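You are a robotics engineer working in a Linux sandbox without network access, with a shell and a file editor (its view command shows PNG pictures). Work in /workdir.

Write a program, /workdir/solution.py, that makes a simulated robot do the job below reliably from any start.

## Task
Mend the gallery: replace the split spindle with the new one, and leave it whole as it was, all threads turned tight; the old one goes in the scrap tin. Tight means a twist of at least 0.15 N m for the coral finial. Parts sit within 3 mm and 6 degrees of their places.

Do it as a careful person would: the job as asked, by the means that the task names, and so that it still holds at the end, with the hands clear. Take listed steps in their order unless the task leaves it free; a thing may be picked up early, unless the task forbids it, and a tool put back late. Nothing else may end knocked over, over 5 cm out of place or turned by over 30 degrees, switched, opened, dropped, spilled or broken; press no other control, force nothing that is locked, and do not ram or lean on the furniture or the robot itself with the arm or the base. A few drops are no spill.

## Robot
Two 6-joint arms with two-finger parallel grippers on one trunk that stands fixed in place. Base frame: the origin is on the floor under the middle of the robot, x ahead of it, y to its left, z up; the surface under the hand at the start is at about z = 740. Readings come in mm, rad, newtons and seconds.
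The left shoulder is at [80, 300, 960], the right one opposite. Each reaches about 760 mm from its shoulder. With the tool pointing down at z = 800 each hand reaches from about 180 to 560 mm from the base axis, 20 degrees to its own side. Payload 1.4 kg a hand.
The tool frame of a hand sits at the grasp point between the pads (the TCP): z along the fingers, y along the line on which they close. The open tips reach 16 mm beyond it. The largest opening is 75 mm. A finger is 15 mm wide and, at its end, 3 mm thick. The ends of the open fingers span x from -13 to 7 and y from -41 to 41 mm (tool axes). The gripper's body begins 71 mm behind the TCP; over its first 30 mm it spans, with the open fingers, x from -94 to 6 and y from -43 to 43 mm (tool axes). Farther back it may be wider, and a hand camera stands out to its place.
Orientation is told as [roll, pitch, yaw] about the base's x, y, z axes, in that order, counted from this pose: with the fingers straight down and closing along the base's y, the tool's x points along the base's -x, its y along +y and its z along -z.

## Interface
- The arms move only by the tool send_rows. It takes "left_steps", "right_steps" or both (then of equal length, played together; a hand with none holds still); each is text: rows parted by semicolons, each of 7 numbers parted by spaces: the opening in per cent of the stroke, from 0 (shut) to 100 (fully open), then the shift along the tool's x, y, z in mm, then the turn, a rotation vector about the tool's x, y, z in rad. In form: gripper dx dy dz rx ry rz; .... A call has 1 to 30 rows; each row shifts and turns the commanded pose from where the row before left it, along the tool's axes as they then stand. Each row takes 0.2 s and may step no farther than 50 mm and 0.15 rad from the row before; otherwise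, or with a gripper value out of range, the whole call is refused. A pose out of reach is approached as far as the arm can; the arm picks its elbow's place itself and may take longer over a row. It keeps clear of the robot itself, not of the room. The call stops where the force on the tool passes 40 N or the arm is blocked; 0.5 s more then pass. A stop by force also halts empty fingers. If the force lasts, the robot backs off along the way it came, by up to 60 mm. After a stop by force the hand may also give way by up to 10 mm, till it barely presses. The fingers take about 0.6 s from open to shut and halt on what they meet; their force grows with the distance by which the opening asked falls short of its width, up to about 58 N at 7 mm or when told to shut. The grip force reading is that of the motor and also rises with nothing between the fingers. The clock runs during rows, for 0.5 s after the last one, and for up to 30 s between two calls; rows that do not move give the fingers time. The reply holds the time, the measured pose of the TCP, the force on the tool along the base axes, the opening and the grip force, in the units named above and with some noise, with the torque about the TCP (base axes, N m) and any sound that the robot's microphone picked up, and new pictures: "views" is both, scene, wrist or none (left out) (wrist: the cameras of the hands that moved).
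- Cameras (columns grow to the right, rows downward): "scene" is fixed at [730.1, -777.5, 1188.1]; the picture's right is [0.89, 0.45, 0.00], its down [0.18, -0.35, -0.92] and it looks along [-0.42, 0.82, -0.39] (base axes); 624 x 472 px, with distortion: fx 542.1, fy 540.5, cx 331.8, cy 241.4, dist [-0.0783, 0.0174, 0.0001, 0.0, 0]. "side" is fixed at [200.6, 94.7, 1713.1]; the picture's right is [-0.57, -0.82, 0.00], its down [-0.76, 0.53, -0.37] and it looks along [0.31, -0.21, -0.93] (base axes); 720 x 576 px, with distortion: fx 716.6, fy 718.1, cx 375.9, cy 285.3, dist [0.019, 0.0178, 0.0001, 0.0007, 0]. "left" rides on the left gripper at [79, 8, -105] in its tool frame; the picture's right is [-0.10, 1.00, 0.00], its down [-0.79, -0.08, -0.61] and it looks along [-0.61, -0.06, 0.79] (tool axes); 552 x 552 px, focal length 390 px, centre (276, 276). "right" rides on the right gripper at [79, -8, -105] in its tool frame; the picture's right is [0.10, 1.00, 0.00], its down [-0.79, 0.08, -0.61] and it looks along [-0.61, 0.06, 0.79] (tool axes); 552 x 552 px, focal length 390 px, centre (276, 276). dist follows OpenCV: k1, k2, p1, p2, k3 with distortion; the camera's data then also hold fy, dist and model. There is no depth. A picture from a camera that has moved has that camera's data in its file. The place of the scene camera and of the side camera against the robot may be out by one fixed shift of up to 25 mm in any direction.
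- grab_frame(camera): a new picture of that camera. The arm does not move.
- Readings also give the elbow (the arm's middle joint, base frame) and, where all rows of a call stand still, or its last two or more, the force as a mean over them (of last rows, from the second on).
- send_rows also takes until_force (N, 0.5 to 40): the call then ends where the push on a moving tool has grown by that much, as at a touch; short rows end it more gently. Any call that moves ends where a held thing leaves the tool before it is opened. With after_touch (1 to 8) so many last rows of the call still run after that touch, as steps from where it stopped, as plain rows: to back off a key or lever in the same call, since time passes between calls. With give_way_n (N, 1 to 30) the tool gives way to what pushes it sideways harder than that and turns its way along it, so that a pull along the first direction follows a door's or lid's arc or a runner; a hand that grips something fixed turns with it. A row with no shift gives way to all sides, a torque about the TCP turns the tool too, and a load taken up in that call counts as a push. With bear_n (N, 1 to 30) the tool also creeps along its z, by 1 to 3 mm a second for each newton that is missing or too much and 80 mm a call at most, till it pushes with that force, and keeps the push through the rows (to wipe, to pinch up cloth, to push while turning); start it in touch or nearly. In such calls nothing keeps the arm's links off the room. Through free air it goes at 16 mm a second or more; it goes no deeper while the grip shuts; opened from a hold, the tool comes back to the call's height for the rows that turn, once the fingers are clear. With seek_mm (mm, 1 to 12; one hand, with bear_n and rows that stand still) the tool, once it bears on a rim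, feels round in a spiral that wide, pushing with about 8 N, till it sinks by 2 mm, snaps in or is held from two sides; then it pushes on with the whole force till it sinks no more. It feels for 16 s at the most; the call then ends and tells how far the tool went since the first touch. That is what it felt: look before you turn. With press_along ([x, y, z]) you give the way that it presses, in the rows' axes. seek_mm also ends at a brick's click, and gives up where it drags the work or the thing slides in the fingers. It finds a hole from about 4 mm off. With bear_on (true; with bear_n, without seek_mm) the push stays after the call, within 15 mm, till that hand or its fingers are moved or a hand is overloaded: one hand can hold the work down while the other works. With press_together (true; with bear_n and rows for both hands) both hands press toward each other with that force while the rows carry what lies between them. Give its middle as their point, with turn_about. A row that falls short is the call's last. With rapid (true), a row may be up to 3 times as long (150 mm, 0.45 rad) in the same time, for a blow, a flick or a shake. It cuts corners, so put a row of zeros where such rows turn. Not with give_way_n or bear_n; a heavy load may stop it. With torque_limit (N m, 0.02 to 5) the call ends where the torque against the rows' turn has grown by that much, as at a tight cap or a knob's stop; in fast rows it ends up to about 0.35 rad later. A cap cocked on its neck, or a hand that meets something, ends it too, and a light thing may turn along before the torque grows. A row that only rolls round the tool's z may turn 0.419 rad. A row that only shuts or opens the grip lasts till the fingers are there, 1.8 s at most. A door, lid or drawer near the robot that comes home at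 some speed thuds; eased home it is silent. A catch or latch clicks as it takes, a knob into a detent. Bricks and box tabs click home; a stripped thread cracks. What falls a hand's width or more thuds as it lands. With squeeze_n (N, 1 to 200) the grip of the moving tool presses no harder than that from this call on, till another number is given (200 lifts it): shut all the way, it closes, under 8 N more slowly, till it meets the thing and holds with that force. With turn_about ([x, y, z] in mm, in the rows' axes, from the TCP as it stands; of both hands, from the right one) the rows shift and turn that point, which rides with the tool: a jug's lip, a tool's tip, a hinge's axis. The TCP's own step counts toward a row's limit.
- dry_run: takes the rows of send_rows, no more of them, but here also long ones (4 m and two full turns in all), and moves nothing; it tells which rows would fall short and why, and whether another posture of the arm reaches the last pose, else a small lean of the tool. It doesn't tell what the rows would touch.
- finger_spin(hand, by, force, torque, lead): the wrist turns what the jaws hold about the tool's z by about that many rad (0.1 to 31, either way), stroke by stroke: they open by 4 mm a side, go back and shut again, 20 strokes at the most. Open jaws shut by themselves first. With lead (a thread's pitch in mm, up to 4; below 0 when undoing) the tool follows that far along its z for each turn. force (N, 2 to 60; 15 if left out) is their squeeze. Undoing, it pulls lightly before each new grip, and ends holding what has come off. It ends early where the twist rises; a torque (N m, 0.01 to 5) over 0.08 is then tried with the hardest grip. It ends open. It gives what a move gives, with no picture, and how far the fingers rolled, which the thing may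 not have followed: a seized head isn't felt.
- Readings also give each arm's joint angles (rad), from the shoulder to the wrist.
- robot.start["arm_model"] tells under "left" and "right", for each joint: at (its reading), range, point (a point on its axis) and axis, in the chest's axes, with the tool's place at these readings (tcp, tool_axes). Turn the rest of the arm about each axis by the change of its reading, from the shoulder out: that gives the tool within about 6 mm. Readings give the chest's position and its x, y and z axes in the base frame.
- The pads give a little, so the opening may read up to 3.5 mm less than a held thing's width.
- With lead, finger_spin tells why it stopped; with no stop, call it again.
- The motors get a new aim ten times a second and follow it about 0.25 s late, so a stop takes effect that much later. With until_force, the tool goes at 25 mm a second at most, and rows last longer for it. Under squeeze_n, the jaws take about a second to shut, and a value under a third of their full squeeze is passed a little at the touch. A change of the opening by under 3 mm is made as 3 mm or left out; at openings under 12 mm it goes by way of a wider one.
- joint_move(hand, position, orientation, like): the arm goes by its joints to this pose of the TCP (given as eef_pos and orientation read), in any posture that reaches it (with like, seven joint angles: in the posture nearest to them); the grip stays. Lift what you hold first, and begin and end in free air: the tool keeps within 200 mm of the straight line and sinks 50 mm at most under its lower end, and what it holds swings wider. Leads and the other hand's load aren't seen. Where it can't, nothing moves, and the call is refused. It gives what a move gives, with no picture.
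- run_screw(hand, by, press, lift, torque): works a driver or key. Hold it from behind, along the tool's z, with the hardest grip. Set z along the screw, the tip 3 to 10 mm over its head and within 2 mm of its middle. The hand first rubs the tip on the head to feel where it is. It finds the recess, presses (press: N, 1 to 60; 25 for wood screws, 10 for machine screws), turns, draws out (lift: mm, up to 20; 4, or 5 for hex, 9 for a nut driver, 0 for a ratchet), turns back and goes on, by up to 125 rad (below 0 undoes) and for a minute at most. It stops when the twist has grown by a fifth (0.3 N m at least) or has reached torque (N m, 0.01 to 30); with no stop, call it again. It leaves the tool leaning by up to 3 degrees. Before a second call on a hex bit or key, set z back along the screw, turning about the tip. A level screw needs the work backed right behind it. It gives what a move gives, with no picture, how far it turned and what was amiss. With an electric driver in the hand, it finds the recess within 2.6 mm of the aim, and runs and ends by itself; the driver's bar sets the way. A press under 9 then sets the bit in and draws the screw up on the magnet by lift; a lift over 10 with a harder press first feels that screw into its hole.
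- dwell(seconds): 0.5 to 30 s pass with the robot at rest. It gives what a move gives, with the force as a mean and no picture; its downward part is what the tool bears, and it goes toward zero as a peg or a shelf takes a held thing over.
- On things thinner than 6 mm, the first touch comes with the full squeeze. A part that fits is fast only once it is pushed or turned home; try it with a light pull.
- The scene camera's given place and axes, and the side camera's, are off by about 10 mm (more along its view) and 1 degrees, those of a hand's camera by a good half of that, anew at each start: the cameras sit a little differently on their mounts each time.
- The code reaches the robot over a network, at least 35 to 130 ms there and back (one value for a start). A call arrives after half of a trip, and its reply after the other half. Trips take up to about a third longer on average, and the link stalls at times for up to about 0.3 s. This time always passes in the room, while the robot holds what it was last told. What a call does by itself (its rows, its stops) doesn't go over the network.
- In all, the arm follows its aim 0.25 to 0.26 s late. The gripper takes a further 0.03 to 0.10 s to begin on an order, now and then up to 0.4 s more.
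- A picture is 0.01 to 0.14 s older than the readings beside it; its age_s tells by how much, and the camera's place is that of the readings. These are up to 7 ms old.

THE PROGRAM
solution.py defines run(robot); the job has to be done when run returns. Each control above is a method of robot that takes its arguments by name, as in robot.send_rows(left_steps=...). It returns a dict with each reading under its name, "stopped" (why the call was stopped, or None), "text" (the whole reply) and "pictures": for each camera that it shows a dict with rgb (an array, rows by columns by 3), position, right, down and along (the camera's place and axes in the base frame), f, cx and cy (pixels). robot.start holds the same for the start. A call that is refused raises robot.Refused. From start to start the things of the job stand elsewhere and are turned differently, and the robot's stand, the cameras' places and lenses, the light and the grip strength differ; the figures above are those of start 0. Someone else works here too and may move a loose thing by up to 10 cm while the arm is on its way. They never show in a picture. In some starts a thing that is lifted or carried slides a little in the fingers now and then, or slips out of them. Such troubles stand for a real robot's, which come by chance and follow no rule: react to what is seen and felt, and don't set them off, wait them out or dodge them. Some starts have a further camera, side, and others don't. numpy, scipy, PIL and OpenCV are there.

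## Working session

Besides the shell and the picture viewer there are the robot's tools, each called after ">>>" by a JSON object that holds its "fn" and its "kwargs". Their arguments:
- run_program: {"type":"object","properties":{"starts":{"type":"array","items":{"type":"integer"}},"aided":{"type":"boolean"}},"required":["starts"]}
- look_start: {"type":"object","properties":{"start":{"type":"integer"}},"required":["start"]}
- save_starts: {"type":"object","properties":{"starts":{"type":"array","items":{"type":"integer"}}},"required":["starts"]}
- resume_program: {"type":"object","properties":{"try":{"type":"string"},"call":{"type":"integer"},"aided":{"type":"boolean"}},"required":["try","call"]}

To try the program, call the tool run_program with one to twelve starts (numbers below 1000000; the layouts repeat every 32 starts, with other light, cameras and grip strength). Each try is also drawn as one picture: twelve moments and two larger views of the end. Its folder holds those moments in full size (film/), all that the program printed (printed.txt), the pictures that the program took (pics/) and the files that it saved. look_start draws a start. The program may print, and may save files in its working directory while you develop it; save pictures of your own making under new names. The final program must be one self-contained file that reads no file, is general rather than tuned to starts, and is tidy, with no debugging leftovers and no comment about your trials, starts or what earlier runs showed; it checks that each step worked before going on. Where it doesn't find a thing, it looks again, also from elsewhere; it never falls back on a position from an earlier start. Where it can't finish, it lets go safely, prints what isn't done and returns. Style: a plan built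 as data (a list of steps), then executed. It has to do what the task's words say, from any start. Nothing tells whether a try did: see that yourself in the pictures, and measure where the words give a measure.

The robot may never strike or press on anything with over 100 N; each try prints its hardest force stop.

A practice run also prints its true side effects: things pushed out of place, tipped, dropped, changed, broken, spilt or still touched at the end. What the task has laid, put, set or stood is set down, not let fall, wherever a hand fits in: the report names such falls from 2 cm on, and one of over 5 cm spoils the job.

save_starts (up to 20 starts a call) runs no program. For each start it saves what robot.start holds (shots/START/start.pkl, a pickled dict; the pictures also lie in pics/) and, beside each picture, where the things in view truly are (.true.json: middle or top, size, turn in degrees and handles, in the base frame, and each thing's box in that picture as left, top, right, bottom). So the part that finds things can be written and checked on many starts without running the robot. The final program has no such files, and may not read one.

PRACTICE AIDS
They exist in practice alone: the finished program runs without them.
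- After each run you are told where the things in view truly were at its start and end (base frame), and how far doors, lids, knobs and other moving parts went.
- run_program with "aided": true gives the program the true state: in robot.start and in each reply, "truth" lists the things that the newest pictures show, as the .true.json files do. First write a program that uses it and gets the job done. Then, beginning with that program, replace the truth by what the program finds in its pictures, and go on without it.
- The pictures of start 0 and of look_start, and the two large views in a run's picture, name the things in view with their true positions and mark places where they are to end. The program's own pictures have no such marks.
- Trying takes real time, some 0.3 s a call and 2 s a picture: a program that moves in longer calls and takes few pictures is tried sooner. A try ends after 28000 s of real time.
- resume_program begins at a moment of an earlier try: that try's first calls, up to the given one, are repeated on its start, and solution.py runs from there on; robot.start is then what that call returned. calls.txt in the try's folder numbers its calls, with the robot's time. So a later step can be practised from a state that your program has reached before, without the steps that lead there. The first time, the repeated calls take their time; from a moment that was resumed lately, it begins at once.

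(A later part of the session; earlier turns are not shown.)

```bash
cd /workdir && cat src/d_arm.py
```

```text
# ---------------------------------------------------------------- the arms

class Part:
    """A loose thing: its home, the berths where it may wait, and where it was last known to be."""

    def __init__(self, name, kind, home):
        self.name, self.kind, self.home, self.pose = name, kind, home, home
        self.shapes = [(kind.solid, SAME)] + [(hole(3.3), shift(x, 0, kind.solid.high[2])) for x in kind.holes]
        self.held, self.lost, self.berths = False, False, []

    @property
    def seated(self):
        return self.pose is self.home and not self.held


class Scene:
    def __init__(self):
        self.parts, self.arms, self.touches = {}, [], 0

    def add(self, name, kind, home):
        self.parts[name] = Part(name, kind, home)

    def shapes(self, wanted):
        return [shape for part in self.parts.values() if not part.held and wanted(part)
                for shape in moved(part.pose, part.shapes)]

    def everything(self, but=None):
        return GALLERY + BOARD + FITTINGS + self.shapes(lambda part: part is not but)

    def free_berths(self, part):
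        """Those of a part's berths that have the most room round them."""
        berths = shift(*np.transpose(part.berths))
        others = self.shapes(lambda other: other is not part and not other.seated)
        room = clearance(others, berths, part_balls(part, SAME), 22)
        return berths[room > room.max() - 1]


class Chain:
    """An arm's six joints as the robot describes them."""
    MOVING = [0, 1, 3, 4, 5, 6]

    def __init__(self, start, side):
        model, chest = start['arm_model'][side], np.array(start['chest position'])
        self.rest, self.limits, points, axes = (
            np.array(model[key])[self.MOVING] for key in ('at', 'range', 'point', 'axis'))
        self.points, self.axes = points + chest, unit(axes)
        self.screws = np.zeros((6, 4, 4))
        self.screws[:, :3, :3] = np.cross(np.eye(3), self.axes[:, None])
        self.screws[:, :3, 3] = np.cross(self.points, self.axes)
        self.tool = twist(np.r_[model['tcp'] + chest,
                                Rotation.from_matrix(np.transpose(model['tool_axes'])).as_rotvec()])
        upper_arm, forearm = unit(np.diff(points[1:4], axis=0))
        self.limits[2, 0] = self.rest[2] - np.arccos(upper_arm @ forearm) + 0.2

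    def links(self, joints):
        angles = (joints - self.rest)[..., None, None]
        turns = SAME + np.sin(angles) * self.screws + (1 - np.cos(angles)) * (self.screws @ self.screws)
        links = [turns[..., 0, :, :]]
        for index in range(1, 6):
            links.append(links[-1] @ turns[..., index, :, :])
        return np.stack(links, -3)

    def forward(self, joints):
        return self.links(joints)[..., -1, :, :] @ self.tool

    def inverse(self, goals, near=None):
        """The joints for these poses, and by how much they miss them."""
        joints = np.tile(self.rest if near is None else near, goals.shape[:-2] + (1,))
        if near is None:
            bearing = goals[..., :2, 3] - self.points[0, :2]
            joints[..., 0], joints[..., 5] = np.arctan2(bearing[..., 1], bearing[..., 0]), 0
        for _ in range(30):
            links = self.links(joints)
            pose = links[..., -1, :, :] @ self.tool
            miss = np.concatenate([(goals - pose)[..., :3, 3], 200 * untwist(goals @ inv(pose))[..., 3:]], -1)
            if abs(miss).max() < 0.02:
                break
            axes = (links[..., :3, :3] @ self.axes[..., None])[..., 0]
            points = (links[..., :3, :3] @ self.points[..., None])[..., 0] + links[..., :3, 3]
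            slope = np.concatenate([np.cross(axes, pose[..., None, :3, 3] - points), 200 * axes], -1)
            step = np.linalg.solve(slope @ np.swapaxes(slope, -1, -2) + 25 * np.eye(6),
                                   slope @ miss[..., None])[..., 0]
            step /= np.maximum(1, abs(step).max(-1, keepdims=True) / 0.4)
            joints = np.clip(joints + step, *self.limits.T)
        return joints, norm(miss, axis=-1)


# How far the true arm may differ from its readings: the pose of its base, the zeros of its joints,
# their play, which changes as the arm moves, and the pose of the fingers on the wrist. Last comes
# the drift of the board in the gallery's frame, since the gallery stands loose on it.
BASE, ZEROS, PLAY, WRIST, DRIFT = (slice(first, first + 6) for first in range(0, 30, 6))
DOUBT = np.r_[25, 25, 6, np.radians([0.7, 0.7, 7]), np.radians([0.5, 0.6, 0.6, 4, 3, 3]),
              np.radians([0.1, 0.1, 0.15, 0.25, 0.25, 0.2]), 1, 1, 1, np.radians([0.6, 0.6, 0.6]),
              0.8, 0.8, 0.01, np.radians([0.002, 0.002, 0.3])]
FRICTION_LAG = np.radians([0.22, 0.4, 0.35, 0.3, 0.3, 0.28])
TAKE_UP = np.radians([0.4, 0, 0, 0, 0.5, 0.5])
WRIST_POINT = (-44, 0, -190)


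class Arm:
    def __init__(self, robot, side, scene):
        self.robot, self.side, self.scene = robot, side, scene
        self.chain = Chain(robot.start, side)
        self.base, self.errors, self.cov = SAME, 0 * DOUBT, np.diag(DOUBT ** 2)
        self.opening, self.part, self.hold, self.at_work = STROKE, None, None, False
        self.take_readings(robot.start)
        self.start_afresh(self.joints)
        self.looked_from, self.touches_seen = self.joints, 0
        self.mount = self.find_fingers(robot.start['pictures'][side])

    # ------------------------------------------------------------ readings and true poses

    def read(self, name):
        return np.array(self.reply[f'{self.side}_{name}'])

    def take_readings(self, reply):
        self.reply = reply
        turned = Rotation.from_euler('xyz', self.read('orientation')).as_rotvec()
        self.joints, _ = self.chain.inverse(twist(np.r_[self.read('eef_pos'), turned]) @ DOWN,
                                            self.read('joint angles')[Chain.MOVING])

    def start_afresh(self, joints):
        """Drop the gathered rows, and go on from the joints that the arm is now told."""
        self.aim, self.told = joints, self.chain.forward(joints)
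        self.lead, self.rows = np.zeros(6), []

    def stand(self, errors):
        """The robot's frame in that of the gallery."""
        return twist(errors[..., DRIFT]) @ twist(errors[..., BASE]) @ self.base

    def pose_at(self, joints, errors=None):
        errors = self.errors if errors is None else errors
        read = self.chain.forward(joints + errors[..., ZEROS] + errors[..., PLAY])
        return self.stand(errors) @ read @ twist(errors[..., WRIST])

    @property
    def pose(self):
        return self.pose_at(self.joints)

    @property
    def eye(self):
        """The gallery's frame in that of the camera."""
        return self.mount @ inv(self.pose)

    @property
    def load(self):
        """The pose of the held part."""
        return self.pose @ self.hold

    @property
    def shoulder(self):
        return carry(self.base, self.chain.points[0])

    def grips(self, part):
        return abs(self.read('opening') - part.kind.width + 1.2) < 2.2 and self.read('gripper_force') > 4

    def take_up(self, part, pose):
        self.part, self.hold, part.held = part, inv(self.pose) @ pose, True

    def put_down(self, pose):
        self.part.pose, self.part.held, self.part = pose, False, None

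    def joints_for(self, poses, near=None):
        """The joints for these true poses, and how far they stay from their limits (below 0: no way)."""
        true, miss = self.chain.inverse(inv(self.stand(self.errors)) @ poses @ inv(twist(self.errors[WRIST])), near)
        joints = true - self.errors[ZEROS] - self.errors[PLAY]
        low, high = self.chain.limits.T
        margin = np.minimum(np.minimum(true, joints) - low, high - np.maximum(true, joints)).min(-1)
        return joints, np.where(miss < 0.5, margin, -1)

    # ------------------------------------------------------------ looking

    def find_fingers(self, picture):
        """The tool frame as the hand's camera truly sees it."""
        axes = Rotation.from_matrix(np.c_[picture['right'], picture['down'], picture['along']])
        mount = inv(twist(np.r_[picture['position'], axes.as_rotvec()])) @ self.chain.forward(self.joints)
        view = View(picture)
        for breadth in (1.0, 0.3):
            fit = view.fit(moved(mount, finger_shapes(self.read('opening'), 2)), SAME,
                           spread((4, 4, 10), 0.6 * breadth), [(PALM, mount @ shift(z=2))], 1.2, breadth)
            mount = fit.pose @ mount
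        return mount

    def picture(self):
        return View(self.robot.grab_frame(camera=self.side)['pictures'][self.side])

    def in_the_way(self):
        """The hands and what they hold, in the camera's frame."""
        shapes = []
        for arm in self.scene.arms:
            if arm is self or arm.part:
                hand = finger_shapes(arm.read('opening')) + [(PALM, SAME)]
                hand += moved(arm.hold, arm.part.shapes) if arm.part else []
                shapes += moved(self.eye @ arm.pose, hand)
        return shapes

    def learn(self, marks, others, bearing, breadth):
        """Fit landmarks to the newest picture and correct the errors that have a bearing on them."""
        back = inv(self.pose_at(self.joints, bearing * self.errors))
        nudged = self.pose_at(self.joints, bearing * (self.errors + 1e-4 * np.eye(len(DOUBT))))
        slope = -untwist(back @ nudged).T / 1e-4
        expected = slope @ self.cov @ slope.T + spread(0.25, 0.08)
        others = moved(self.eye, others) + self.in_the_way()
        fit = self.view.fit(moved(back, marks), self.mount, 4 * expected, others, breadth=0.7 * breadth)
        if fit.share < 0.55 or fit.count < 30:
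            return False
        weight = fit.weight / 3 + 1e-4 * inv(expected)
        measured = np.linalg.solve(3 * weight, (fit.weight + inv(4 * expected)) @ fit.offset)
        gain = self.cov @ slope.T @ inv(expected + inv(weight))
        self.errors = self.errors + gain @ measured
        self.cov = self.cov - gain @ slope @ self.cov
        return True

    def look(self, view=None, breadth=1.0):
        """Take a picture and learn from it where the hand truly is; tell whether it shows the gallery."""
        self.view = view or self.picture()
        keep, on_board = np.ones((2, len(DOUBT)))
        keep[PLAY], on_board[DRIFT] = 0.9 * np.exp(-abs(self.joints - self.looked_from).sum()), 0
        growth = 1 - keep ** 2
        growth[DRIFT] = min(0.03 + 0.4 * (self.scene.touches - self.touches_seen), 4)
        self.errors, self.looked_from, self.touches_seen = self.errors * keep, self.joints, self.scene.touches
        self.cov = self.cov * np.outer(keep, keep) + np.diag(growth * DOUBT ** 2)

        gallery = GALLERY + self.scene.shapes(lambda part: part.seated)
        rest = FITTINGS + self.scene.shapes(lambda part: not part.seated)
        seen = self.learn(gallery, BOARD + rest, 1, breadth)
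        if seen or view is None:
            self.learn(BOARD, gallery + rest, on_board, 1.0)
        return seen

    def sight(self, part, pose, cov, about=SAME):
        """Look for a part near a pose in the newest picture: the fit, with its pose in the gallery."""
        own = [solid for solid, _ in part.shapes] if part.held else []
        others = moved(self.eye, self.scene.everything(but=part))
        others += [shape for shape in self.in_the_way() if shape[0] not in own]
        fit = self.view.fit(moved(inv(about), part.shapes), self.eye @ pose @ about, cov, others, 1.5)
        fit.pose = inv(self.eye) @ fit.pose @ inv(about)
        return fit

    def look_at_load(self, witness=None):
        """Measure in the newest picture, of this hand or another, how the held part sits in the fingers."""
        cov = spread((4, 0.2, 0.6), (0.2, 2, 0.15)) if witness else spread((3, 0.5, 3), (1.5, 6, 1.5))
        fit = (witness or self).sight(self.part, self.load, cov, inv(self.hold) @ shift(*PAD))
        if fit.share > SEEN:
            self.hold = inv(self.pose) @ fit.pose
        return fit.share > SEEN

    # ------------------------------------------------------------ moving: rows gather until go()

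    def pause(self, rows=1):
        self.rows += [(self.aim + self.lead, self.opening)] * rows
        return self

    def grip(self, opening):
        self.opening = opening
        self.scene.touches += 1
        return self.pause()

    def follow(self, path, pace=36.0, swing=0.12):
        """Along a path of joints, at most so many mm and rad a row, leading the friction."""
        path = np.vstack([self.aim, path])
        steps = inv(self.chain.forward(path[:-1])) @ self.chain.forward(path[1:])
        marks = np.array([(0, 0, 0), WRIST_POINT])
        times = np.r_[0, np.cumsum(np.maximum(norm(carry(steps, marks) - marks, axis=2).max(1) / pace,
                                              norm(untwist(steps)[:, 3:], axis=1) / swing) + 1e-6)]
        ticks = np.linspace(0, times[-1], int(np.ceil(times[-1] * 0.98)) + 1)[1:]
        for joints in np.transpose([np.interp(ticks, times, joint) for joint in path.T]):
            self.lead = np.clip(self.lead + 2 * (joints - self.aim), -FRICTION_LAG, FRICTION_LAG)
            self.aim = joints
            self.pause()
        return self

    def glide(self, *poses, **speed):
        """Through the poses in straight lines."""
        path = [self.aim]
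        for here, there in zip((self.pose_at(self.aim), *poses), poses):
            line = here @ twist(np.linspace(0, 1, 7)[1:, None] * untwist(inv(here) @ there))
            path += list(self.joints_for(line, path[-1])[0])
        return self.follow(path, **speed)

    def descend(self, pose, height=9):
        """Come down on a pose so that every joint ends on a known side of its friction."""
        self.follow([self.joints_for(shift(z=height) @ pose, self.aim)[0] + TAKE_UP], pace=15).pause()
        return self.glide(shift(z=height - 3) @ pose).glide(pose, pace=3).pause()

    def go(self, **options):
        """Send the gathered rows."""
        rows, self.rows = self.rows, []
        for first in range(0, len(rows), 30):
            joints, openings = map(np.array, zip(*rows[first:first + 30]))
            poses = self.chain.forward(joints)
            steps = untwist(inv(np.concatenate([[self.told], poses[:-1]])) @ poses)
            text = ';'.join(' '.join(f'{number:.6f}' for number in row)
                            for row in np.c_[openings * 100 / STROKE, steps])
            self.take_readings(self.robot.send_rows(**{f'{self.side}_steps': text}, **options))
            self.told = poses[-1]
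            if self.reply['stopped'] or 'out of reach' in self.reply['text']:
                self.start_afresh(self.joints)
                if self.reply['stopped'] or norm((self.told - poses[-1])[:3, 3]) > 8:
                    raise Trouble(self.reply['stopped'] or f'the {self.side} arm fell short')

    def bulk(self):
        """A solid round the whole arm and its hand."""
        joints = [carry(link, point) for link, point in zip(self.chain.links(self.joints), self.chain.points)]
        points = np.vstack([carry(self.stand(self.errors), joints), carry(self.pose, HAND_BALLS[:, :3])])
        return Hull((points[:, None] + 80 * np.r_[np.eye(3), -np.eye(3)]).reshape(-1, 3), 'none')

    def obstacles(self, but=None):
        shapes = self.scene.everything(but) + SURROUNDS + moved(self.stand(self.errors), TRUNK)
        for arm in self.scene.arms:
            if arm is not self and arm.part:
                shapes += [(arm.bulk(), SAME)] + moved(arm.load, arm.part.shapes)
        return shapes

    def travel(self, pose=None, joints=None):
        """Go to a pose through free air, by the shortest of many ways that keeps clear."""
        goal = self.joints_for(pose)[0] if joints is None else joints
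        balls = np.vstack([HAND_BALLS, finger_balls(self.read('opening'))] +
                          ([part_balls(self.part, self.hold)] if self.part else []))
        obstacles, ends = self.obstacles(), np.array([self.aim, goal])
        room = clearance(obstacles, self.pose_at(ends), balls)
        random = np.random.default_rng(0)
        ways = [ends] + [np.array([self.aim, *(np.linspace(*ends, 9)[stops] + raised), goal])
                         for size in np.linspace(0.05, 0.6, 40) for stops in ([4], [1, 7], [0, 8])
                         for raised in [size * (random.normal(size=6) * [0.2, 0.5, 0.5, 0.5, 0.1, 0.3] + [0, -1, 0, 0.6, 0, 0])]]
        best = None
        for way in sorted(ways, key=lambda way: norm(np.diff(way, axis=0), axis=1).sum()):
            way[1:-1] = np.clip(way[1:-1], *(self.chain.limits + [0.1, -0.1]).T)
            path = np.vstack([np.linspace(a, b, int(abs(b - a).max() / 0.03) + 2) for a, b in zip(way, way[1:])])
            poses = self.pose_at(path)
            from_ends = norm(poses[:, None, :3, 3] - poses[[0, -1], :3, 3], axis=2)
            wanted = np.minimum(18, (room - 1 + from_ends / 6).min(1))
            lack = (wanted - clearance(obstacles, poses, balls)).max()
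            if best is None or lack < best[0]:
                best = lack, path
            if lack <= 0:
                break
        if best[0] > 12:
            raise Trouble(f'the {self.side} arm found no free way')
        self.follow(best[1], pace=30 if self.part else 36).pause().go()


def part_balls(part, hold):
    """Balls that fill a held part, in the tool frame."""
    solid = part.kind.solid
    radius = np.median(solid.high - solid.low) / 2
    half = np.maximum((solid.high - solid.low) / 2 - radius, 0)
    line = (solid.low + solid.high) / 2 + np.linspace(-half, half, int(2 * half.max() / radius) + 2)
    return np.c_[carry(hold, line), np.full(len(line), radius)]
```

```bash
cd /workdir && cat src/e_job.py
```

```text
# ---------------------------------------------------------------- choosing poses

HEADINGS = np.arange(-15, 196, 15)
PITCH, THREAD = 1.0, 5.5        # of the finials' threads: the mm a turn, and how far they are engaged
SWING, WRIST_PACE = 0.36, 18    # of a stroke, in rad and mm a row


def hand_pose(point, heading, tilt):
    """The tool with its pads at a point and its fingers leaning forward along a heading."""
    return shift(*point) @ turn(z=heading) @ turn(y=-np.asarray(tilt)) @ DOWN @ inv(shift(*PAD))


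def grasp(kind, tilt, along=0):
    """The tool's pose on a part, in the part's frame, heading along its x."""
    if kind.grip_height:
        return hand_pose((along, 0, kind.grip_height), 0, tilt)
    pose = hand_pose((0, 0, 0), 0, tilt)
    corner = carry(pose, (FINGER_EDGE, 0, FINGER[0][0]))
    return shift(*((-np.interp(tilt, (0, 15, 30, 45), (5.3, 4.4, 2, 0)), 0, 0.3) - corner)) @ pose


def hover(part, pose):
    """The pose over this one in which a part is clear of its stud, its socket or its neighbours."""
    over_home = norm((pose - part.home)[:2, 3]) < 10
    return shift(z=max(part.kind.entry + 14 - pose[2, 3], 25) if over_home else 25) @ pose


def merit(arm, poses, rise=0.0, part=None, opening=STROKE, caution=1.0):
    """How well an arm can take these poses and rise from them; -inf where it cannot."""
    joints, margin = arm.joints_for(np.array([poses, shift(z=rise) @ poses]))
    margin = margin.min(0)
    room = clearance(arm.obstacles(), poses, HAND_BALLS)
    fingers = clearance(arm.obstacles(but=part), shift(z=2) @ poses, finger_balls(opening + 6 * caution))
    worth = 60 * np.minimum(margin, 0.4) + np.minimum(room, 15) - 3 * abs(joints[0, ..., 5])
    return np.where((margin > 0.09 * caution) & (room > 14 * caution - 7) & (fingers > 0), worth, -np.inf)


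def best_of(options, complaint):
    """The choice of the highest worth among (worth, choice) pairs."""
    worth, choice = max(options, key=lambda option: option[0], default=(-np.inf, None))
    if worth == -np.inf:
        raise Trouble(complaint)
    return choice


def best_heading(arm, part, places, grasps, caution=1.0):
    """For each grasp: its best merit on the part in one of these places, and the part's pose for it."""
    places = np.reshape(places, (-1, 1, 4, 4))
    poses = (places @ turn(z=np.arange(0, 360, 15) if part.kind.round else [0])).reshape(-1, 4, 4)
    worth = merit(arm, poses @ np.array(grasps)[:, None], (hover(part, poses[0]) - poses[0])[2, 3],
                  part, part.kind.width + 14, caution)
    worth -= 0.04 * norm((poses - part.home)[:, :3, 3], axis=1)
    return worth.max(1), poses[worth.argmax(1)]


class Turning:
    """A hand that turns a finial on its stud, stroke by stroke, between two headings."""

    def __init__(self, arms, finial, elsewhere):
        """Choose the arm and the grasp that are quickest and also serve for the finial's other place."""
        tilts, options = np.arange(0, 51, 5), []
        grasps = np.array([grasp(FINIAL, tilt) for tilt in tilts])
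        for arm in arms:
            away = finial.home[:3, 3] - arm.shoulder
            headings = np.degrees(np.arctan2(away[1], away[0])) + np.arange(-102, 103, 6)
            worth = merit(arm, finial.home @ turn(z=headings) @ grasps[:, None], 26, finial, 40)
            for grip, row, there in zip(grasps, worth, best_heading(arm, finial, elsewhere, grasps)[0]):
                degrees_a_row = np.degrees(min(SWING, WRIST_PACE / norm(carry(grip, WRIST_POINT)[:2])))
                for first, after in np.flatnonzero(np.diff(np.r_[0, row > 12, 0])).reshape(-1, 2):
                    low, high = headings[first], headings[after - 1]
                    rows_a_turn = 360 * (2 / degrees_a_row + 18 / (high - low + 1))
                    options.append((row[first:after].mean() + there - rows_a_turn, (arm, grip, low, high)))
        self.finial = finial
        self.arm, self.grip, self.low, self.high = best_of(options, f'no hand can turn the {finial.name}')
        self.turns_a_stroke = (self.high - self.low) / 360
        self.allowance = np.zeros(3)
        log('  turning', self.arm.side, lean(self.grip @ DOWN), self.low, self.high)

    @property
    def height(self):
        """How far the finial stands over its seat."""
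        return (self.finial.pose - self.finial.home)[2, 3]

    def swing(self, heading, rise=0.0):
        """Turn the hand about the stud to a heading."""
        hand, middle = self.arm.pose_at(self.arm.aim) @ inv(self.grip), (self.low + self.high) / 2
        now = (np.degrees(np.arctan2(hand[1, 0], hand[0, 0])) - middle + 180) % 360 + middle - 180
        poses = shift(z=np.linspace(0, rise, 16)) @ self.finial.pose @ turn(z=np.linspace(now, heading, 16))
        self.finial.pose = shift(z=rise) @ self.finial.pose
        return self.arm.glide(*poses @ self.grip, pace=WRIST_PACE, swing=SWING).pause()

    def reach(self, heading):
        """Swing the open fingers to a heading, and see how high the finial stands."""
        arm, finial = self.arm, self.finial
        arm.grip(FINIAL.width + 14)
        self.swing(heading).go(rapid=True)
        for _ in range(3):
            arm.look()
            fit = arm.sight(finial, finial.pose, spread((0.4, 0.4, 2), 2 if self.height > 4 else 0.3))
            if fit.share < SEEN:
                finial.lost = True
                raise Trouble(f'the {finial.name} is not on its stud')
            finial.pose = shift(z=max(0, (fit.pose - finial.home)[2, 3])) @ finial.home
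            aim = finial.pose @ turn(z=heading) @ self.grip
            log('  height', (fit.pose - finial.home)[:3, 3], 'lean', lean(fit.pose), 'miss', (arm.pose - aim)[:3, 3], 'drift', arm.errors[DRIFT][[0, 1, 5]] * [1, 1, 57])
            if (abs(arm.pose - aim)[:3, 3] < (1.5, 1.5, 3)).all():
                break
            arm.descend(aim).go()

    def comes_up(self):
        """Pull lightly on the finial, and tell whether it rises."""
        arm, here = self.arm, self.arm.pose
        arm.glide(shift(z=7) @ here, pace=4).pause().go()
        log('  rise', (arm.pose - here)[2, 3])
        if (arm.pose - here)[2, 3] > 3.2:
            return True
        arm.glide(here).pause()
        return False


# ---------------------------------------------------------------- the job

# Where the right hand waits and looks round from, in the robot's frame: point, heading, tilt.
LOOKOUTS = [((270, -370, 1050), 42, 32), ((310, -250, 1060), 15, 28), ((260, -130, 1060), 65, 30),
            ((300, -380, 1060), -15, 28)]
DABS = np.array([(0, 0)] * 2 + [(radius * np.cos(angle), radius * np.sin(angle))
                                for radius, angle in zip(np.linspace(1.2, 3.2, 10), 2.4 * np.arange(10))])


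class Job:
    def __init__(self, robot):
        self.scene = Scene()
        self.parts, self.arms = self.scene.parts, self.scene.arms
        self.arms += [Arm(robot, side, self.scene) for side in ('right', 'left')]
        for side, x in zip(('left', 'right'), POSTS):
            self.scene.add(f'{side} finial', FINIAL, shift(x, 0, 130))
            self.scene.add(f'{side} collar', COLLAR, shift(x, 0, 123))
        self.scene.add('cap', CAP, shift(z=114))
        self.scene.add('rail', RAIL, shift(z=POST_TOP))
        for x in SOCKETS:
            self.scene.add(f'spindle at {x}', SPINDLE, shift(x, 0, BASE_TOP - 10))

    @staticmethod
    def lookout(arm, index=0):
        (x, y, z), heading, tilt = LOOKOUTS[index]
        sign = 1 if arm.side == 'right' else -1
        return arm.chain.inverse(hand_pose((x, sign * y, z), sign * heading, tilt))[0]

    def use(self, arm):
        """An arm comes to the work; the other makes way, unless it holds something."""
        for other in self.arms:
            if other is not arm and other.at_work and not other.part:
                other.travel(joints=self.lookout(other))
            other.at_work = other is arm or other.part is not None
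        return arm

    def nearest_arm(self, point):
        return min(self.arms, key=lambda arm: norm((point - arm.shoulder)[:2]) - 60 * arm.at_work)

    # ------------------------------------------------------------ finding things

    def guess_gallery(self, views):
        """The gallery's pose in the robot's frame that best explains the colours in these views."""
        probes = [('teal', 1.0, [(x, y, 38) for x in range(-150, 151, 60) for y in (-88, -55, -20)]),
                  ('teal', -1.0, [(x, -125, 20) for x in range(-150, 151, 100)]
                   + [(x, y, 30) for x in (-195, 195) for y in (-80, -20)]),
                  ('oak', 0.6, [(x, 0, 120) for x in range(-120, 121, 40)]),
                  ('coral', 0.4, [(x, 0, 150) for x in POSTS])]
        best = (-np.inf, None)
        xs, ys = np.mgrid[250:680:10, -480:481:10].reshape(2, -1)
        for heading in range(-180, 1, 6):
            poses = shift(xs, ys, BOARD_HEIGHT) @ turn(z=heading)
            score = 0
            for eye, view in views:
                for paint, weight, points in probes:
                    seen = carry(eye @ poses, points)
                    painted = sample(view.map(paint, 4), view.pixels(seen)) * view.shows(seen)
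                    score = score + weight * painted.mean(1)
            if score.max() > best[0]:
                best = score.max(), poses[score.argmax()]
        return best[1]

    def find_gallery(self):
        for arm in self.arms:
            arm.glide(shift(z=90) @ arm.pose).follow(np.linspace(arm.aim, self.lookout(arm), 20)).pause().go()
        for arm in self.arms[::-1]:
            self.use(arm)
            for index in range(len(LOOKOUTS)):
                if index:
                    arm.follow(np.linspace(arm.aim, self.lookout(arm, index), 20)).pause().go()
                view = arm.picture()
                arm.base = inv(self.guess_gallery([(arm.mount @ inv(arm.chain.forward(arm.joints)), view)]))
                if arm.look(view, breadth=0.4):
                    break
            else:
                raise Trouble('the gallery is not to be seen')
            point = carry(arm.base, (350, -150 if arm.side == 'right' else 150, 1010))
            arm.travel(hand_pose(point, np.degrees(np.arctan2(40 - point[1], -point[0])), 15))
            if not arm.look():
                raise Trouble('the gallery is not where it first seemed to be')

    def views_of(self, points, arm=None, but=None, count=3):
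        """Look at these points from one place after the other, and yield the arm each time."""
        points = np.array(points, float)
        middle = points.mean(0)
        arm = self.use(arm or self.nearest_arm(middle))
        heading, tilt, away = np.array(np.meshgrid(HEADINGS, (0, 12, 24, 36), (190, 250, 320, 400))).reshape(3, -1)
        aims = carry(inv(arm.mount), np.outer(away, unit(np.array([0, -0.33, 1]))))
        poses = hand_pose(middle, heading, tilt) @ shift(*(PAD - aims).T)
        worth = merit(arm, poses) - away / 10
        worth[clearance(arm.obstacles(), poses, np.vstack([HAND_BALLS, finger_balls(STROKE)])) < 25] = -np.inf
        arm.opening = arm.opening if arm.part else STROKE
        hand = moved(arm.mount, finger_shapes(arm.opening) + [(PALM, SAME)])
        for index in np.flatnonzero(worth > -np.inf):
            eye = arm.mount @ inv(poses[index])
            seen = carry(eye, points)
            depth, _ = cast(moved(eye, self.scene.everything(but)) + hand, unit(seen))
            worth[index] += 150 * np.mean(arm.view.shows(seen * [1.1, 1.1, 1]) & (depth > norm(seen, axis=1) - 18))
        for _ in range(count):
            index = best_of(zip(worth, range(len(worth))), 'there is no place to look from')
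            worth -= 25 * (norm((poses - poses[index])[:, :3, 3], axis=1) < 100)
            arm.travel(poses[index])
            arm.look()
            yield arm

    def find_split_spindle(self):
        """The split spindle is the one that is much browner than the rest."""
        bellies = np.array([[(x, 0, z) for z in range(55, 80, 4)] for x in SOCKETS])
        for arm in self.views_of(bellies.mean(1)):
            hue = np.median(sample(arm.view.hue, arm.view.pixels(carry(arm.eye, bellies))), 1)
            *_, second, first = np.argsort(hue[:, 0])
            log('hue', hue[:, 0])
            if hue[first, 0] - hue[second, 0] > 0.1:
                old = self.parts.pop(f'spindle at {SOCKETS[first]}')
                self.scene.add('split spindle', SPLIT_SPINDLE, old.home)
                return
        raise Trouble('no spindle looks split')

    def find_new_spindle(self):
        new = Part('new spindle', SPINDLE, self.parts['split spindle'].home)
        for arm in self.views_of([(x, y, z) for x, y in RACK_HOLES for z in (20, 80)]):
            fit = max((arm.sight(new, shift(x, y, 4), spread((3, 3, 0.7), 1)) for x, y in RACK_HOLES),
                      key=lambda fit: fit.share)
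            if fit.share > 0.6:
                new.pose, self.parts[new.name] = fit.pose, new
                return
        raise Trouble('the new spindle is not to be seen')

    def find_tin(self):
        tin = Part('tin', TIN, shift(-300, 20))
        for arm in self.views_of(carry(tin.pose, [(x, y, 25) for x in (-65, 65) for y in (-55, 55)])):
            fit = arm.sight(tin, tin.pose, spread((15, 15, 0.7), (0.3, 0.3, 6)))
            if fit.share > 0.55:
                tin.pose, self.parts[tin.name] = fit.pose, tin
                return
        raise Trouble('the scrap tin is not to be seen')

    def confirm(self, arm, part, doubt=4.0):
        """Check in a new picture that a part rests where it is thought to, and note its pose."""
        arm.look()
        fit = arm.sight(part, part.pose, spread((doubt if part.kind.round else 1.0, doubt, 0.4), (0.3, 0.3, 1.5)))
        log('  confirm', part.name, untwist(fit.pose) * [1, 1, 1, 57, 57, 57])
        if fit.share < SEEN:
            part.lost = True
            raise Trouble(f'the {part.name} is not where it should be')
        if not part.seated:
            part.pose = fit.pose

    def locate(self, part):
        """Find a part anew, from farther off."""
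        solid, part.lost = part.kind.solid, True
        for arm in self.views_of(carry(part.pose, [solid.low, solid.high]), but=part):
            fit = arm.sight(part, part.pose, spread((5, 5, 0.5), (0.3, 0.3, 2)))
            log('  locate', part.name, untwist(fit.pose) * [1, 1, 1, 57, 57, 57])
            if fit.share > 0.5:
                at_home = norm((fit.pose - part.home)[:3, 3]) < 1.5
                part.pose, part.lost = part.home if at_home else fit.pose, False
                return
        raise Trouble(f'the {part.name} is not to be seen')

    # ------------------------------------------------------------ taking and putting

    def choose_grasp(self, part, goal):
        """The arm, the part's pose turned the way it is taken, and the grasp, for a move to the goal."""
        tilt, along, side = np.array(np.meshgrid(range(0, 51, 5), 0, 0) if part.kind.round else
                                     np.meshgrid(range(0, 31, 5), range(-60, 61, 20), (0, 180))).reshape(3, -1)
        grasps = turn(z=side) @ np.array([grasp(part.kind, *each) for each in zip(tilt, along)])
        options = []
        for arm in self.arms:
            taking, poses = best_heading(arm, part, part.pose, grasps)
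            worth = taking + best_heading(arm, part, goal, grasps)[0] + 4 * arm.at_work
            worth -= 0.8 * abs(tilt - (10 if part.kind.round else 0)) + 0.2 * abs(along)
            options += [(worth[i], (arm, poses[i], grasps[i])) for i in range(len(grasps))]
        return best_of(options, f'no hand can move the {part.name}')

    def take(self, part, arm, pose, grip):
        """Grip a part and lift it clear."""
        self.use(arm).opening = part.kind.width + 14
        grip, allowance = inv(part.pose) @ pose @ grip, np.zeros(3)
        arm.travel(shift(z=part.kind.headroom) @ part.pose @ grip)
        self.confirm(arm, part)
        for _ in range(4):
            arm.descend(shift(*allowance) @ part.pose @ grip).go()
            self.confirm(arm, part, 1.0)
            miss = (arm.pose - part.pose @ grip)[:3, 3]
            if (abs(miss) < (1.3, 1.3, 1.6 if part.kind.grip_height else 0.9)).all():
                break
            allowance -= (0.3, 0.3, 0.6) * miss.clip(-3, 3)
        arm.grip(part.kind.width - 6).go(squeeze_n=200)
        if not arm.grips(part):
            part.lost = True
            raise Trouble(f'the fingers have missed the {part.name}')
        arm.take_up(part, part.pose)
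        arm.glide(hover(part, part.pose) @ grip, pace=5).pause().go()
        self.check_load(arm)
        return arm

    def check_load(self, arm, witness=None):
        """Where the held part is, by a new picture."""
        arm.look()
        if not arm.grips(arm.part) or not arm.look_at_load():
            raise Trouble(f'the {arm.part.name} does not sit in the fingers')
        if witness:
            log('  own', untwist(arm.load) * [1, 1, 1, 57, 57, 57])
            witness.look()
            arm.look_at_load(witness)
        log('  load', arm.part.name, untwist(arm.load) * [1, 1, 1, 57, 57, 57], 'lean', lean(arm.load).round(1))
        return arm.load

    def bring(self, arm, pose):
        """Carry the held part over a pose, and tell that pose turned the way in which it is put."""
        worth, poses = best_heading(self.use(arm), arm.part, pose, [inv(arm.hold)], 0.5)
        pose = best_of(zip(worth, poses), f'the hand cannot put the {arm.part.name} there')
        arm.travel(hover(arm.part, pose) @ inv(arm.hold))
        return pose

    def let_go(self, arm, pose):
        """Open the fingers round a part that rests in this pose, rise, and see that it stays."""
        part, here = arm.part, arm.pose
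        arm.glide(here).pause().grip(part.kind.width + 12)
        arm.put_down(pose)
        arm.glide(shift(z=part.kind.headroom) @ here, pace=10).pause().go()
        self.confirm(arm, part, 2.0)

    def set_down(self, arm):
        """Put the held part in its berth."""
        pose = self.bring(arm, self.scene.free_berths(arm.part))
        self.check_load(arm)
        arm.descend(shift(z=-3) @ pose @ inv(arm.hold), 12).go()
        self.let_go(arm, shift(*(arm.load - pose)[:2, 3]) @ pose)

    def enter(self, arm, pose, rim, witness=None):
        """Start the held part on a stud or in a socket, dabbing round the place till it sinks past the rim."""
        pose, allowance = shift(z=rim - 7 - pose[2, 3]) @ pose, np.zeros(2)
        for dab in DABS:
            self.check_load(arm, witness)
            arm.descend(shift(*dab + allowance) @ pose @ inv(arm.hold), 15).go()
            log('  dab', dab, arm.load[:3, 3])
            if arm.load[2, 3] < rim - 3 and self.check_load(arm, witness)[2, 3] < rim - 2.5:
                return
            allowance -= 0.3 * ((arm.load - pose)[:2, 3] - dab).clip(-2, 2)
            arm.glide(shift(z=15) @ pose @ inv(arm.hold), pace=5).pause().go()
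        raise Trouble(f'the {arm.part.name} will not go in')

    def press_home(self, arm, pose, witness=None):
        """Press the held part down to a pose, and work it to and fro if it catches."""
        ends = [(x, 0, 0) for x in arm.part.kind.holes or [0]]
        for size in (0, 3, 5, 7):
            aim = shift(z=-4) @ pose @ inv(arm.hold)
            arm.glide(aim, pace=3)
            for angle in np.linspace(0, 6 * np.pi, 25) if size else []:
                radius = size * min(1, 1.6 * np.sin(angle / 6))
                arm.glide(shift(radius * np.cos(angle), radius * np.sin(angle)) @ aim)
            arm.pause().go()
            lack = carry(self.check_load(arm, witness), ends)[:, 2].max() - pose[2, 3]
            log('  press', size, 'lack', lack)
            if lack < 1.5:
                return
        raise Trouble(f'the {arm.part.name} will not go down')

    # ------------------------------------------------------------ the steps for plain parts

    def take_off(self, name, berths):
        part = self.parts[name]
        part.berths = berths
        self.set_down(self.take(part, *self.choose_grasp(part, self.scene.free_berths(part))))

    def put_on(self, name):
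        """Put a part in its home. The ends of a long one are watched by the other hand's camera."""
        part, witness = self.parts[name], None
        if not part.kind.round:
            self.locate(part)
        arm = self.take(part, *self.choose_grasp(part, part.home))
        pose = self.bring(arm, part.home)
        if not part.kind.round:
            other, sign = (self.arms[1], -1) if arm is self.arms[0] else (self.arms[0], 1)
            witness = next(self.views_of([(sign * x, -15, z) for x in (90, 165) for z in (100, 165)], other))
        self.enter(arm, pose, part.kind.entry, witness)
        self.press_home(arm, pose, witness)
        self.let_go(arm, part.home)

    def scrap(self, name):
        """Lay a spindle in the tin: it is leant over, stood on the floor and lowered about its foot."""
        part, tin = self.parts[name], self.parts['tin']
        floor, length = carry(tin.pose, (0, 0, TIN_FLOOR)), part.kind.grip_height
        heading, tilt = np.array(np.meshgrid(HEADINGS, range(-20, 51, 5))).reshape(2, -1)
        laid, tilts, options = hand_pose(floor + (0, 0, 15), heading, tilt), np.arange(0, 51, 5), []
        for arm in self.arms:
            grasps = [grasp(part.kind, each) for each in tilts]
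            taking, poses = best_heading(arm, part, part.pose, grasps)
            leaning = abs(tilt - tilts[:, None])
            worth = taking[:, None] + merit(arm, laid, 60, tin, 30) + np.minimum(leaning, 50)
            worth[(leaning < 30) | (leaning > 60)] = -np.inf
            i, k = np.unravel_index(worth.argmax(), worth.shape)
            options.append((worth[i, k], (arm, poses[i], grasps[i], laid[k])))
        arm, pose, grip, end = best_of(options, f'no hand can bring the {name} to the tin')
        self.take(part, arm, pose, grip)
        axis = (end @ arm.hold)[:3, 2]
        last = np.arccos(12 / length)
        arc = [shift(*unit(axis[:2]) * length * (np.sin(angle) - np.sin(last)),
                     length * (np.cos(angle) - np.cos(last))) @ end
               for angle in np.linspace(np.arccos(axis[2]), last, 8)]
        arm.travel(shift(z=38) @ arc[0])
        self.check_load(arm)
        arm.glide(shift(z=8) @ arc[0], pace=10).glide(arc[0], pace=3).go()
        arm.grip(0).glide(*arc, pace=3).go(squeeze_n=9)
        arm.picture()
        arm.grip(part.kind.width + 14).glide(shift(z=60) @ end, pace=15).pause().go(squeeze_n=200)
        bearing = np.degrees(np.arctan2(axis[1], axis[0]))
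        arm.put_down(shift(*floor) @ shift(z=8) @ turn(z=bearing) @ turn(y=90) @ shift(z=-length))
        arm.look()

    # ------------------------------------------------------------ the steps for the finials

    def come_to(self, turning, heading):
        """Bring the open fingers round a finial that stands on its stud."""
        arm, aim = self.use(turning.arm), turning.finial.pose @ turn(z=heading) @ turning.grip
        arm.opening = FINIAL.width + 14
        arm.travel(shift(z=26) @ aim)
        self.confirm(arm, turning.finial, 1.0)
        arm.descend(aim)

    def unscrew(self, name, berths):
        finial = self.parts[name]
        finial.berths = berths
        turning = Turning(self.arms, finial, self.scene.free_berths(finial))
        arm = turning.arm
        self.come_to(turning, turning.low)
        for turned in np.arange(0, 10, turning.turns_a_stroke):
            turning.reach(turning.low)
            arm.grip(FINIAL.width - 6)
            turning.swing(turning.high, PITCH * turning.turns_a_stroke).go(rapid=True)
            if max(turning.height, PITCH * turned) > THREAD - 0.5 and turning.comes_up():
                break
        else:
            raise Trouble(f'the {name} does not come off')
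        arm.take_up(finial, arm.pose @ inv(turning.grip))
        arm.glide(hover(finial, finial.home) @ turn(z=turning.high) @ turning.grip, pace=6).pause().go()
        self.check_load(arm)
        self.set_down(arm)

    def screw_on(self, name):
        finial = self.parts[name]
        turning = Turning(self.arms, finial, finial.pose)
        arm = turning.arm
        self.take(finial, arm, best_heading(arm, finial, finial.pose, [turning.grip])[1][0], turning.grip)
        self.enter(arm, self.bring(arm, finial.home), STUD_TOP)
        arm.glide(arm.pose).pause()
        arm.put_down(shift(z=THREAD) @ finial.home)
        return turning

    def clear_away(self):
        self.use(None)


ASIDE = [(side * x, y, z) for side in (-1, 1)
         for x, y, z in ((135, -75, BASE_TOP), (85, -75, BASE_TOP), (200, -72, 0), (200, -140, 0), (265, -140, 0))]
ON_BATTENS = [(0, -150, 8)]
ON_CAP = [(0, -150, 17)]

PLAN = [
    ('find_gallery',),
    ('find_split_spindle',),
    ('find_new_spindle',),
    ('unscrew', 'right finial', ASIDE),
    ('take_off', 'right collar', ASIDE),
    ('unscrew', 'left finial', ASIDE),
    ('take_off', 'left collar', ASIDE),
    ('take_off', 'cap', ON_BATTENS),
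    ('take_off', 'rail', ON_CAP),
    ('find_tin',),
    ('scrap', 'split spindle'),
    ('put_on', 'new spindle'),
    ('put_on', 'rail'),
    ('put_on', 'cap'),
    ('put_on', 'left collar'),
    ('screw_on', 'left finial'),
    ('put_on', 'right collar'),
    ('screw_on', 'right finial'),
    ('clear_away',),
]


def run(robot):
    job = Job(robot)
    for action, *details in PLAN:
        getattr(job, action)(*details)
```

```bash
cd /workdir && cat dev/wrap.py dev/exp1.py dev/full.py lg.py ov.py dev/ed.py; ls runs/014_start96 | head -30
```

```text
"""dev harness: logs, overlays, checkpoints"""
import sys,os,pickle,time,glob,types,traceback
import numpy as np,cv2
np.set_printoptions(precision=2,suppress=True,linewidth=220)
def load():
    m=types.ModuleType('mend');sys.modules['mend']=m
    for f in sorted(glob.glob('/workdir/src/*.py')): exec(compile(open(f).read(),f,'exec'),m.__dict__)
    return m
m=load()
LOG=None;S=types.SimpleNamespace(calls=0,pic=0,t=0,truth=None,real=time.time())
def log(*a):
    if LOG: print(f'[{S.calls} {S.t:.0f}s {time.time()-S.real:.0f}r]',*a,file=LOG,flush=True)
m.log=log
def six(M): return m.untwist(M)*[1,1,1,57.3,57.3,57.3]
LAST={}
def changes(tr):
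    if not hasattr(S,'G'):
        import json,re
        n=int(re.search(r'start(\d+)',os.getcwd()).group(1))%32
        c=[t for f in glob.glob(f'/workdir/shots/{n}/pics/*.true.json') for t in json.load(open(f))['things'] if t['name']=='oak capping strip'][0]
        S.G=m.inv(m.shift(*c['centre'][:2],752)@m.turn(z=c['yaw']));S.yaw=c['yaw']
    for t in tr:
        if 'centre' not in t or 'tilt' not in t or not any(k in t['name'] for k in('spindle','rail','strip','collar','finial','dresser','tin','board')): continue
        v=np.r_[m.carry(S.G,t['centre']),t['tilt']];L=LAST.setdefault(t['name'],[])
        if not any(abs(v-w).max()<.5 for w in L[:5 if t['name']=='spindle' else 0]+L[-2:]):
            L.append(v)
            if S.t>30: log('  TRUE',t['name'],v[:3].round(0),'tilt',t['tilt'],'yaw',t.get('yaw',0)-S.yaw)
class Robot:
    def __init__(s,r): s.r=r;s.start=r.start;s.Refused=r.Refused
    def __getattr__(s,n):
        if n.startswith('__'): raise AttributeError(n)
        def f(**k):
            r=getattr(s.r,n)(**k);S.calls+=1;S.t=r.get('time',S.t)
            if 'truth' in r and r.get('pictures'): S.truth=r['truth'];changes(r['truth'])
            ex=[l for l in r['text'].split('\n') if not l.startswith(('left_','right_','time','chest','taken','left joints','right joints'))and l.strip()]
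            if r['stopped'] or ex: log('   !!',n,r['stopped'],ex)
            return r
        return f
def patch():
    V=m.View;init,fit=V.__init__,V.fit
    def i(s,p):
        init(s,p);S.pic+=1;s.id=S.pic;s.k=0;cv2.imwrite(f'v{s.id:03d}.png',s.rgb[:,:,::-1])
    def f(s,shapes,frame,cov,others,pitch=3,breadth=1.):
        r=fit(s,shapes,frame,cov,others,pitch,breadth)
        P=s.outline(shapes,r.pose,others,pitch)[0]
        with open('fits.pkl','ab') as o: pickle.dump((s.id,s.k,s.pixels(m.carry(r.pose,P)).astype(np.float32)),o)
        s.k+=1
        log(f'  fit v{s.id}',shapes[0][0].paint,len(shapes),f'share {r.share:.2f} n {r.count}','off',None if r.offset is None else r.offset*[1,1,1,57.3,57.3,57.3])
        return r
    V.__init__,V.fit=i,f
    send=m.Arm.go
    def sd(s,**k):
        j=s.rows;r=send(s,**k);who='<'.join(x.name for x in traceback.extract_stack()[-2:-4:-1])
        A=s.pose_at(s.aim)
        log(s.side[0],who,len(j),'pad',m.carry(s.pose,m.PAD),'err',(s.pose-A)[:3,3],'F',s.read('contact_force'),s.read('ft_torque'),'op',s.read('opening'),s.read('gripper_force'),k or '')
        return r
    m.Arm.go=sd
def checkpoint(job,i):
    keep=[(a.robot,getattr(a,'view',None),a.reply) for a in job.arms]
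    for a in job.arms: a.robot=None;a.view=None;a.reply={k:v for k,v in a.reply.items() if k!='pictures'}
    pickle.dump((i,job),open(f'ck{S.calls}.pkl','wb'))
    for a,k in zip(job.arms,keep): a.robot,a.view,a.reply=k
def begin(robot,resume=None):
    global LOG
    LOG=open('log.txt','w');patch();robot=Robot(robot)
    if resume:
        i,job=pickle.load(open(resume,'rb'));S.calls=int(resume.split('ck')[-1][:-4])
        for a in job.arms: a.robot=robot;a.rows=[]
    else: i,job=0,m.Job(robot)
    return i,job
def steps(job,i=0,stop=None):
    for k in range(i,len(m.PLAN) if stop is None else stop):
        a,*d=m.PLAN[k];checkpoint(job,k);log('=====',k,a,d,f'real {time.time()-S.real:.0f}');getattr(job,a)(*d)
    checkpoint(job,stop)
    log('===== end',f'real {time.time()-S.real:.0f} cpu {time.process_time():.0f}')
def truth(*names):
    for t in S.truth or []:
        if any(n in t['name'] for n in names): log('  TRUE',t['name'],t.get('centre'),t.get('yaw'),t.get('tilt'),t.get('foot_top_z'))
def guard(main):
    def run(robot):
        try: main(robot)
        except Exception as e: log(traceback.format_exc());print('EXC',repr(e))
    return run
import sys,re
sys.path.insert(0,'/workdir/dev')
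from wrap import *
@guard
def run(robot):
    n=int(re.search(r'start(\d+)',os.getcwd()).group(1))
    m.WRIST_PACE={100:12,132:30}.get(n,18)
    i,job=begin(robot)
    steps(job,0,1)
    job.unscrew(*m.PLAN[3][1:])
    T=job.screw_on('right finial');arm=T.arm;W=m.FINIAL.width
    def stroke(sq):
        T.reach(T.high);h=T.height
        arm.grip(0)
        T.swing(T.low,-min(h,T.turns_a_stroke)).go(rapid=True,squeeze_n=sq)
        return h
    for t in np.arange(0,9,T.turns_a_stroke):
        if stroke(8)<.3 and t>5.5: break
    checkpoint(job,0)
    def creep(sign,limit,step,cnt):
        h=(T.low+T.high)/2
        T.reach(h);arm.grip(0).go(squeeze_n=45)
        for k in range(cnt):
            h-=sign*step
            T.swing(h).go()
            if abs(arm.read('ft_torque')[2])>limit: break
    if n%2:
        for sq in (8,12,16,24,32,45): stroke(sq)
        creep(-1,2,1,14)
    else:
        creep(1,.3,1,25)
        creep(-1,2,1,14)
        creep(1,1.2,2,30)
    T.reach(T.low)
import sys
sys.path.insert(0,'/workdir/dev')
from wrap import *
@guard
def run(robot):
    i,job=begin(robot)
    steps(job,i)
import sys,re,glob
# lg.py RUN from to [v]: compact log
d=glob.glob(f'/workdir/runs/*{sys.argv[1]}')[-1] if not sys.argv[1][:3].isdigit() or '_' not in sys.argv[1] else '/workdir/runs/'+sys.argv[1].replace('_','_start')
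a=int(sys.argv[2]) if len(sys.argv)>2 else 0;b=int(sys.argv[3]) if len(sys.argv)>3 else 9999
v=len(sys.argv)>4
c=0
for l in open(d+'/log.txt'):
    m=re.match(r'\[(\d+) (\d+)s \d+r\](.*)',l)
    if m: c=int(m.group(1));l=f'{c} {m.group(3).strip()}'+(f' t{m.group(2)}' if '=====' in l else '')
    if not a<=c<=b: continue
    if ' fit v' in l and not v:
        if float(re.search(r'share ([\d.]+)',l).group(1))>0.7: continue
    if 'TRUE spindle' in l and not v: continue
    l=re.sub(r'-?\d+\.\d+',lambda x:x.group(0) if abs(float(x.group(0)))<1 and len(x.group(0))<6 else f'{float(x.group(0)):.1f}',l)
    l=re.sub(r' +',' ',l).replace('[ ','[').replace(' ]',']').replace("{'rapid': True}",'R').rstrip()
    print(l[:220])
import sys,pickle,cv2,glob,numpy as np
from mont import mont
# ov.py RUN "[ids]" cols size [crop half] [raw]
def get(run,i,crop=0,raw=False,at=None):
    run=glob.glob(f'runs/{run}')[0];F=[]
    try:
        with open(run+'/fits.pkl','rb') as o:
            while 1: F.append(pickle.load(o))
    except (EOFError,FileNotFoundError): pass
    sc=4 if crop else 2
    im=cv2.resize(cv2.imread(f'{run}/v{i:03d}.png')[:,:,::-1],None,fx=sc,fy=sc,interpolation=cv2.INTER_CUBIC);c=np.array([276,276])
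    for j,k,xy in F:
        if j==i and not raw:
            for p in xy: cv2.circle(im,tuple((((p+.5)*sc-.5)*16).astype(int)),16,[(0,0,255),(255,0,0),(0,255,0),(255,0,255)][k%4],-1,cv2.LINE_AA,4)
    if crop: x,y=np.clip(c-crop,0,552-2*crop)*sc;im=im[y:y+2*crop*sc,x:x+2*crop*sc]
    return im[::-1,::-1]
if __name__=='__main__':
    ids=list(eval(sys.argv[2]));crop=int(sys.argv[5]) if len(sys.argv)>5 else 0
    runs=sys.argv[1].split(',')
    mont([get(r,i,crop,len(sys.argv)>6) for r in runs for i in ids],int(sys.argv[3]),int(sys.argv[4]),int(sys.argv[4]),'tmp/pm.png',[f'{r[9:]}:{i}' for r in runs for i in ids])
def sub(f,a,b,n=1):
    f=F[f];s=open(f).read();assert s.count(a)>=1,(f,a);open(f,'w').write(s.replace(a,b) if n==0 else s.replace(a,b,n))
def cut(f,a,z,b):
    f=F[f];s=open(f).read();i=s.index(a);j=s.index(z,i) if z else len(s);open(f,'w').write(s[:i]+b+s[j:])
import glob
F={f.split('/')[-1][0]:f for f in glob.glob('/workdir/src/*.py')}
calls.txt
ck0.pkl
ck120.pkl
ck9.pkl
film
film.png
fits.pkl
log.txt
pics
printed.txt
solution.py
v001.png
v002.png
v003.png
v004.png
v005.png
v006.png
v007.png
v008.png
v009.png
v010.png
v011.png
v012.png
v013.png
v014.png
v015.png
v016.png
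v017.png
v018.png
v019.png
```

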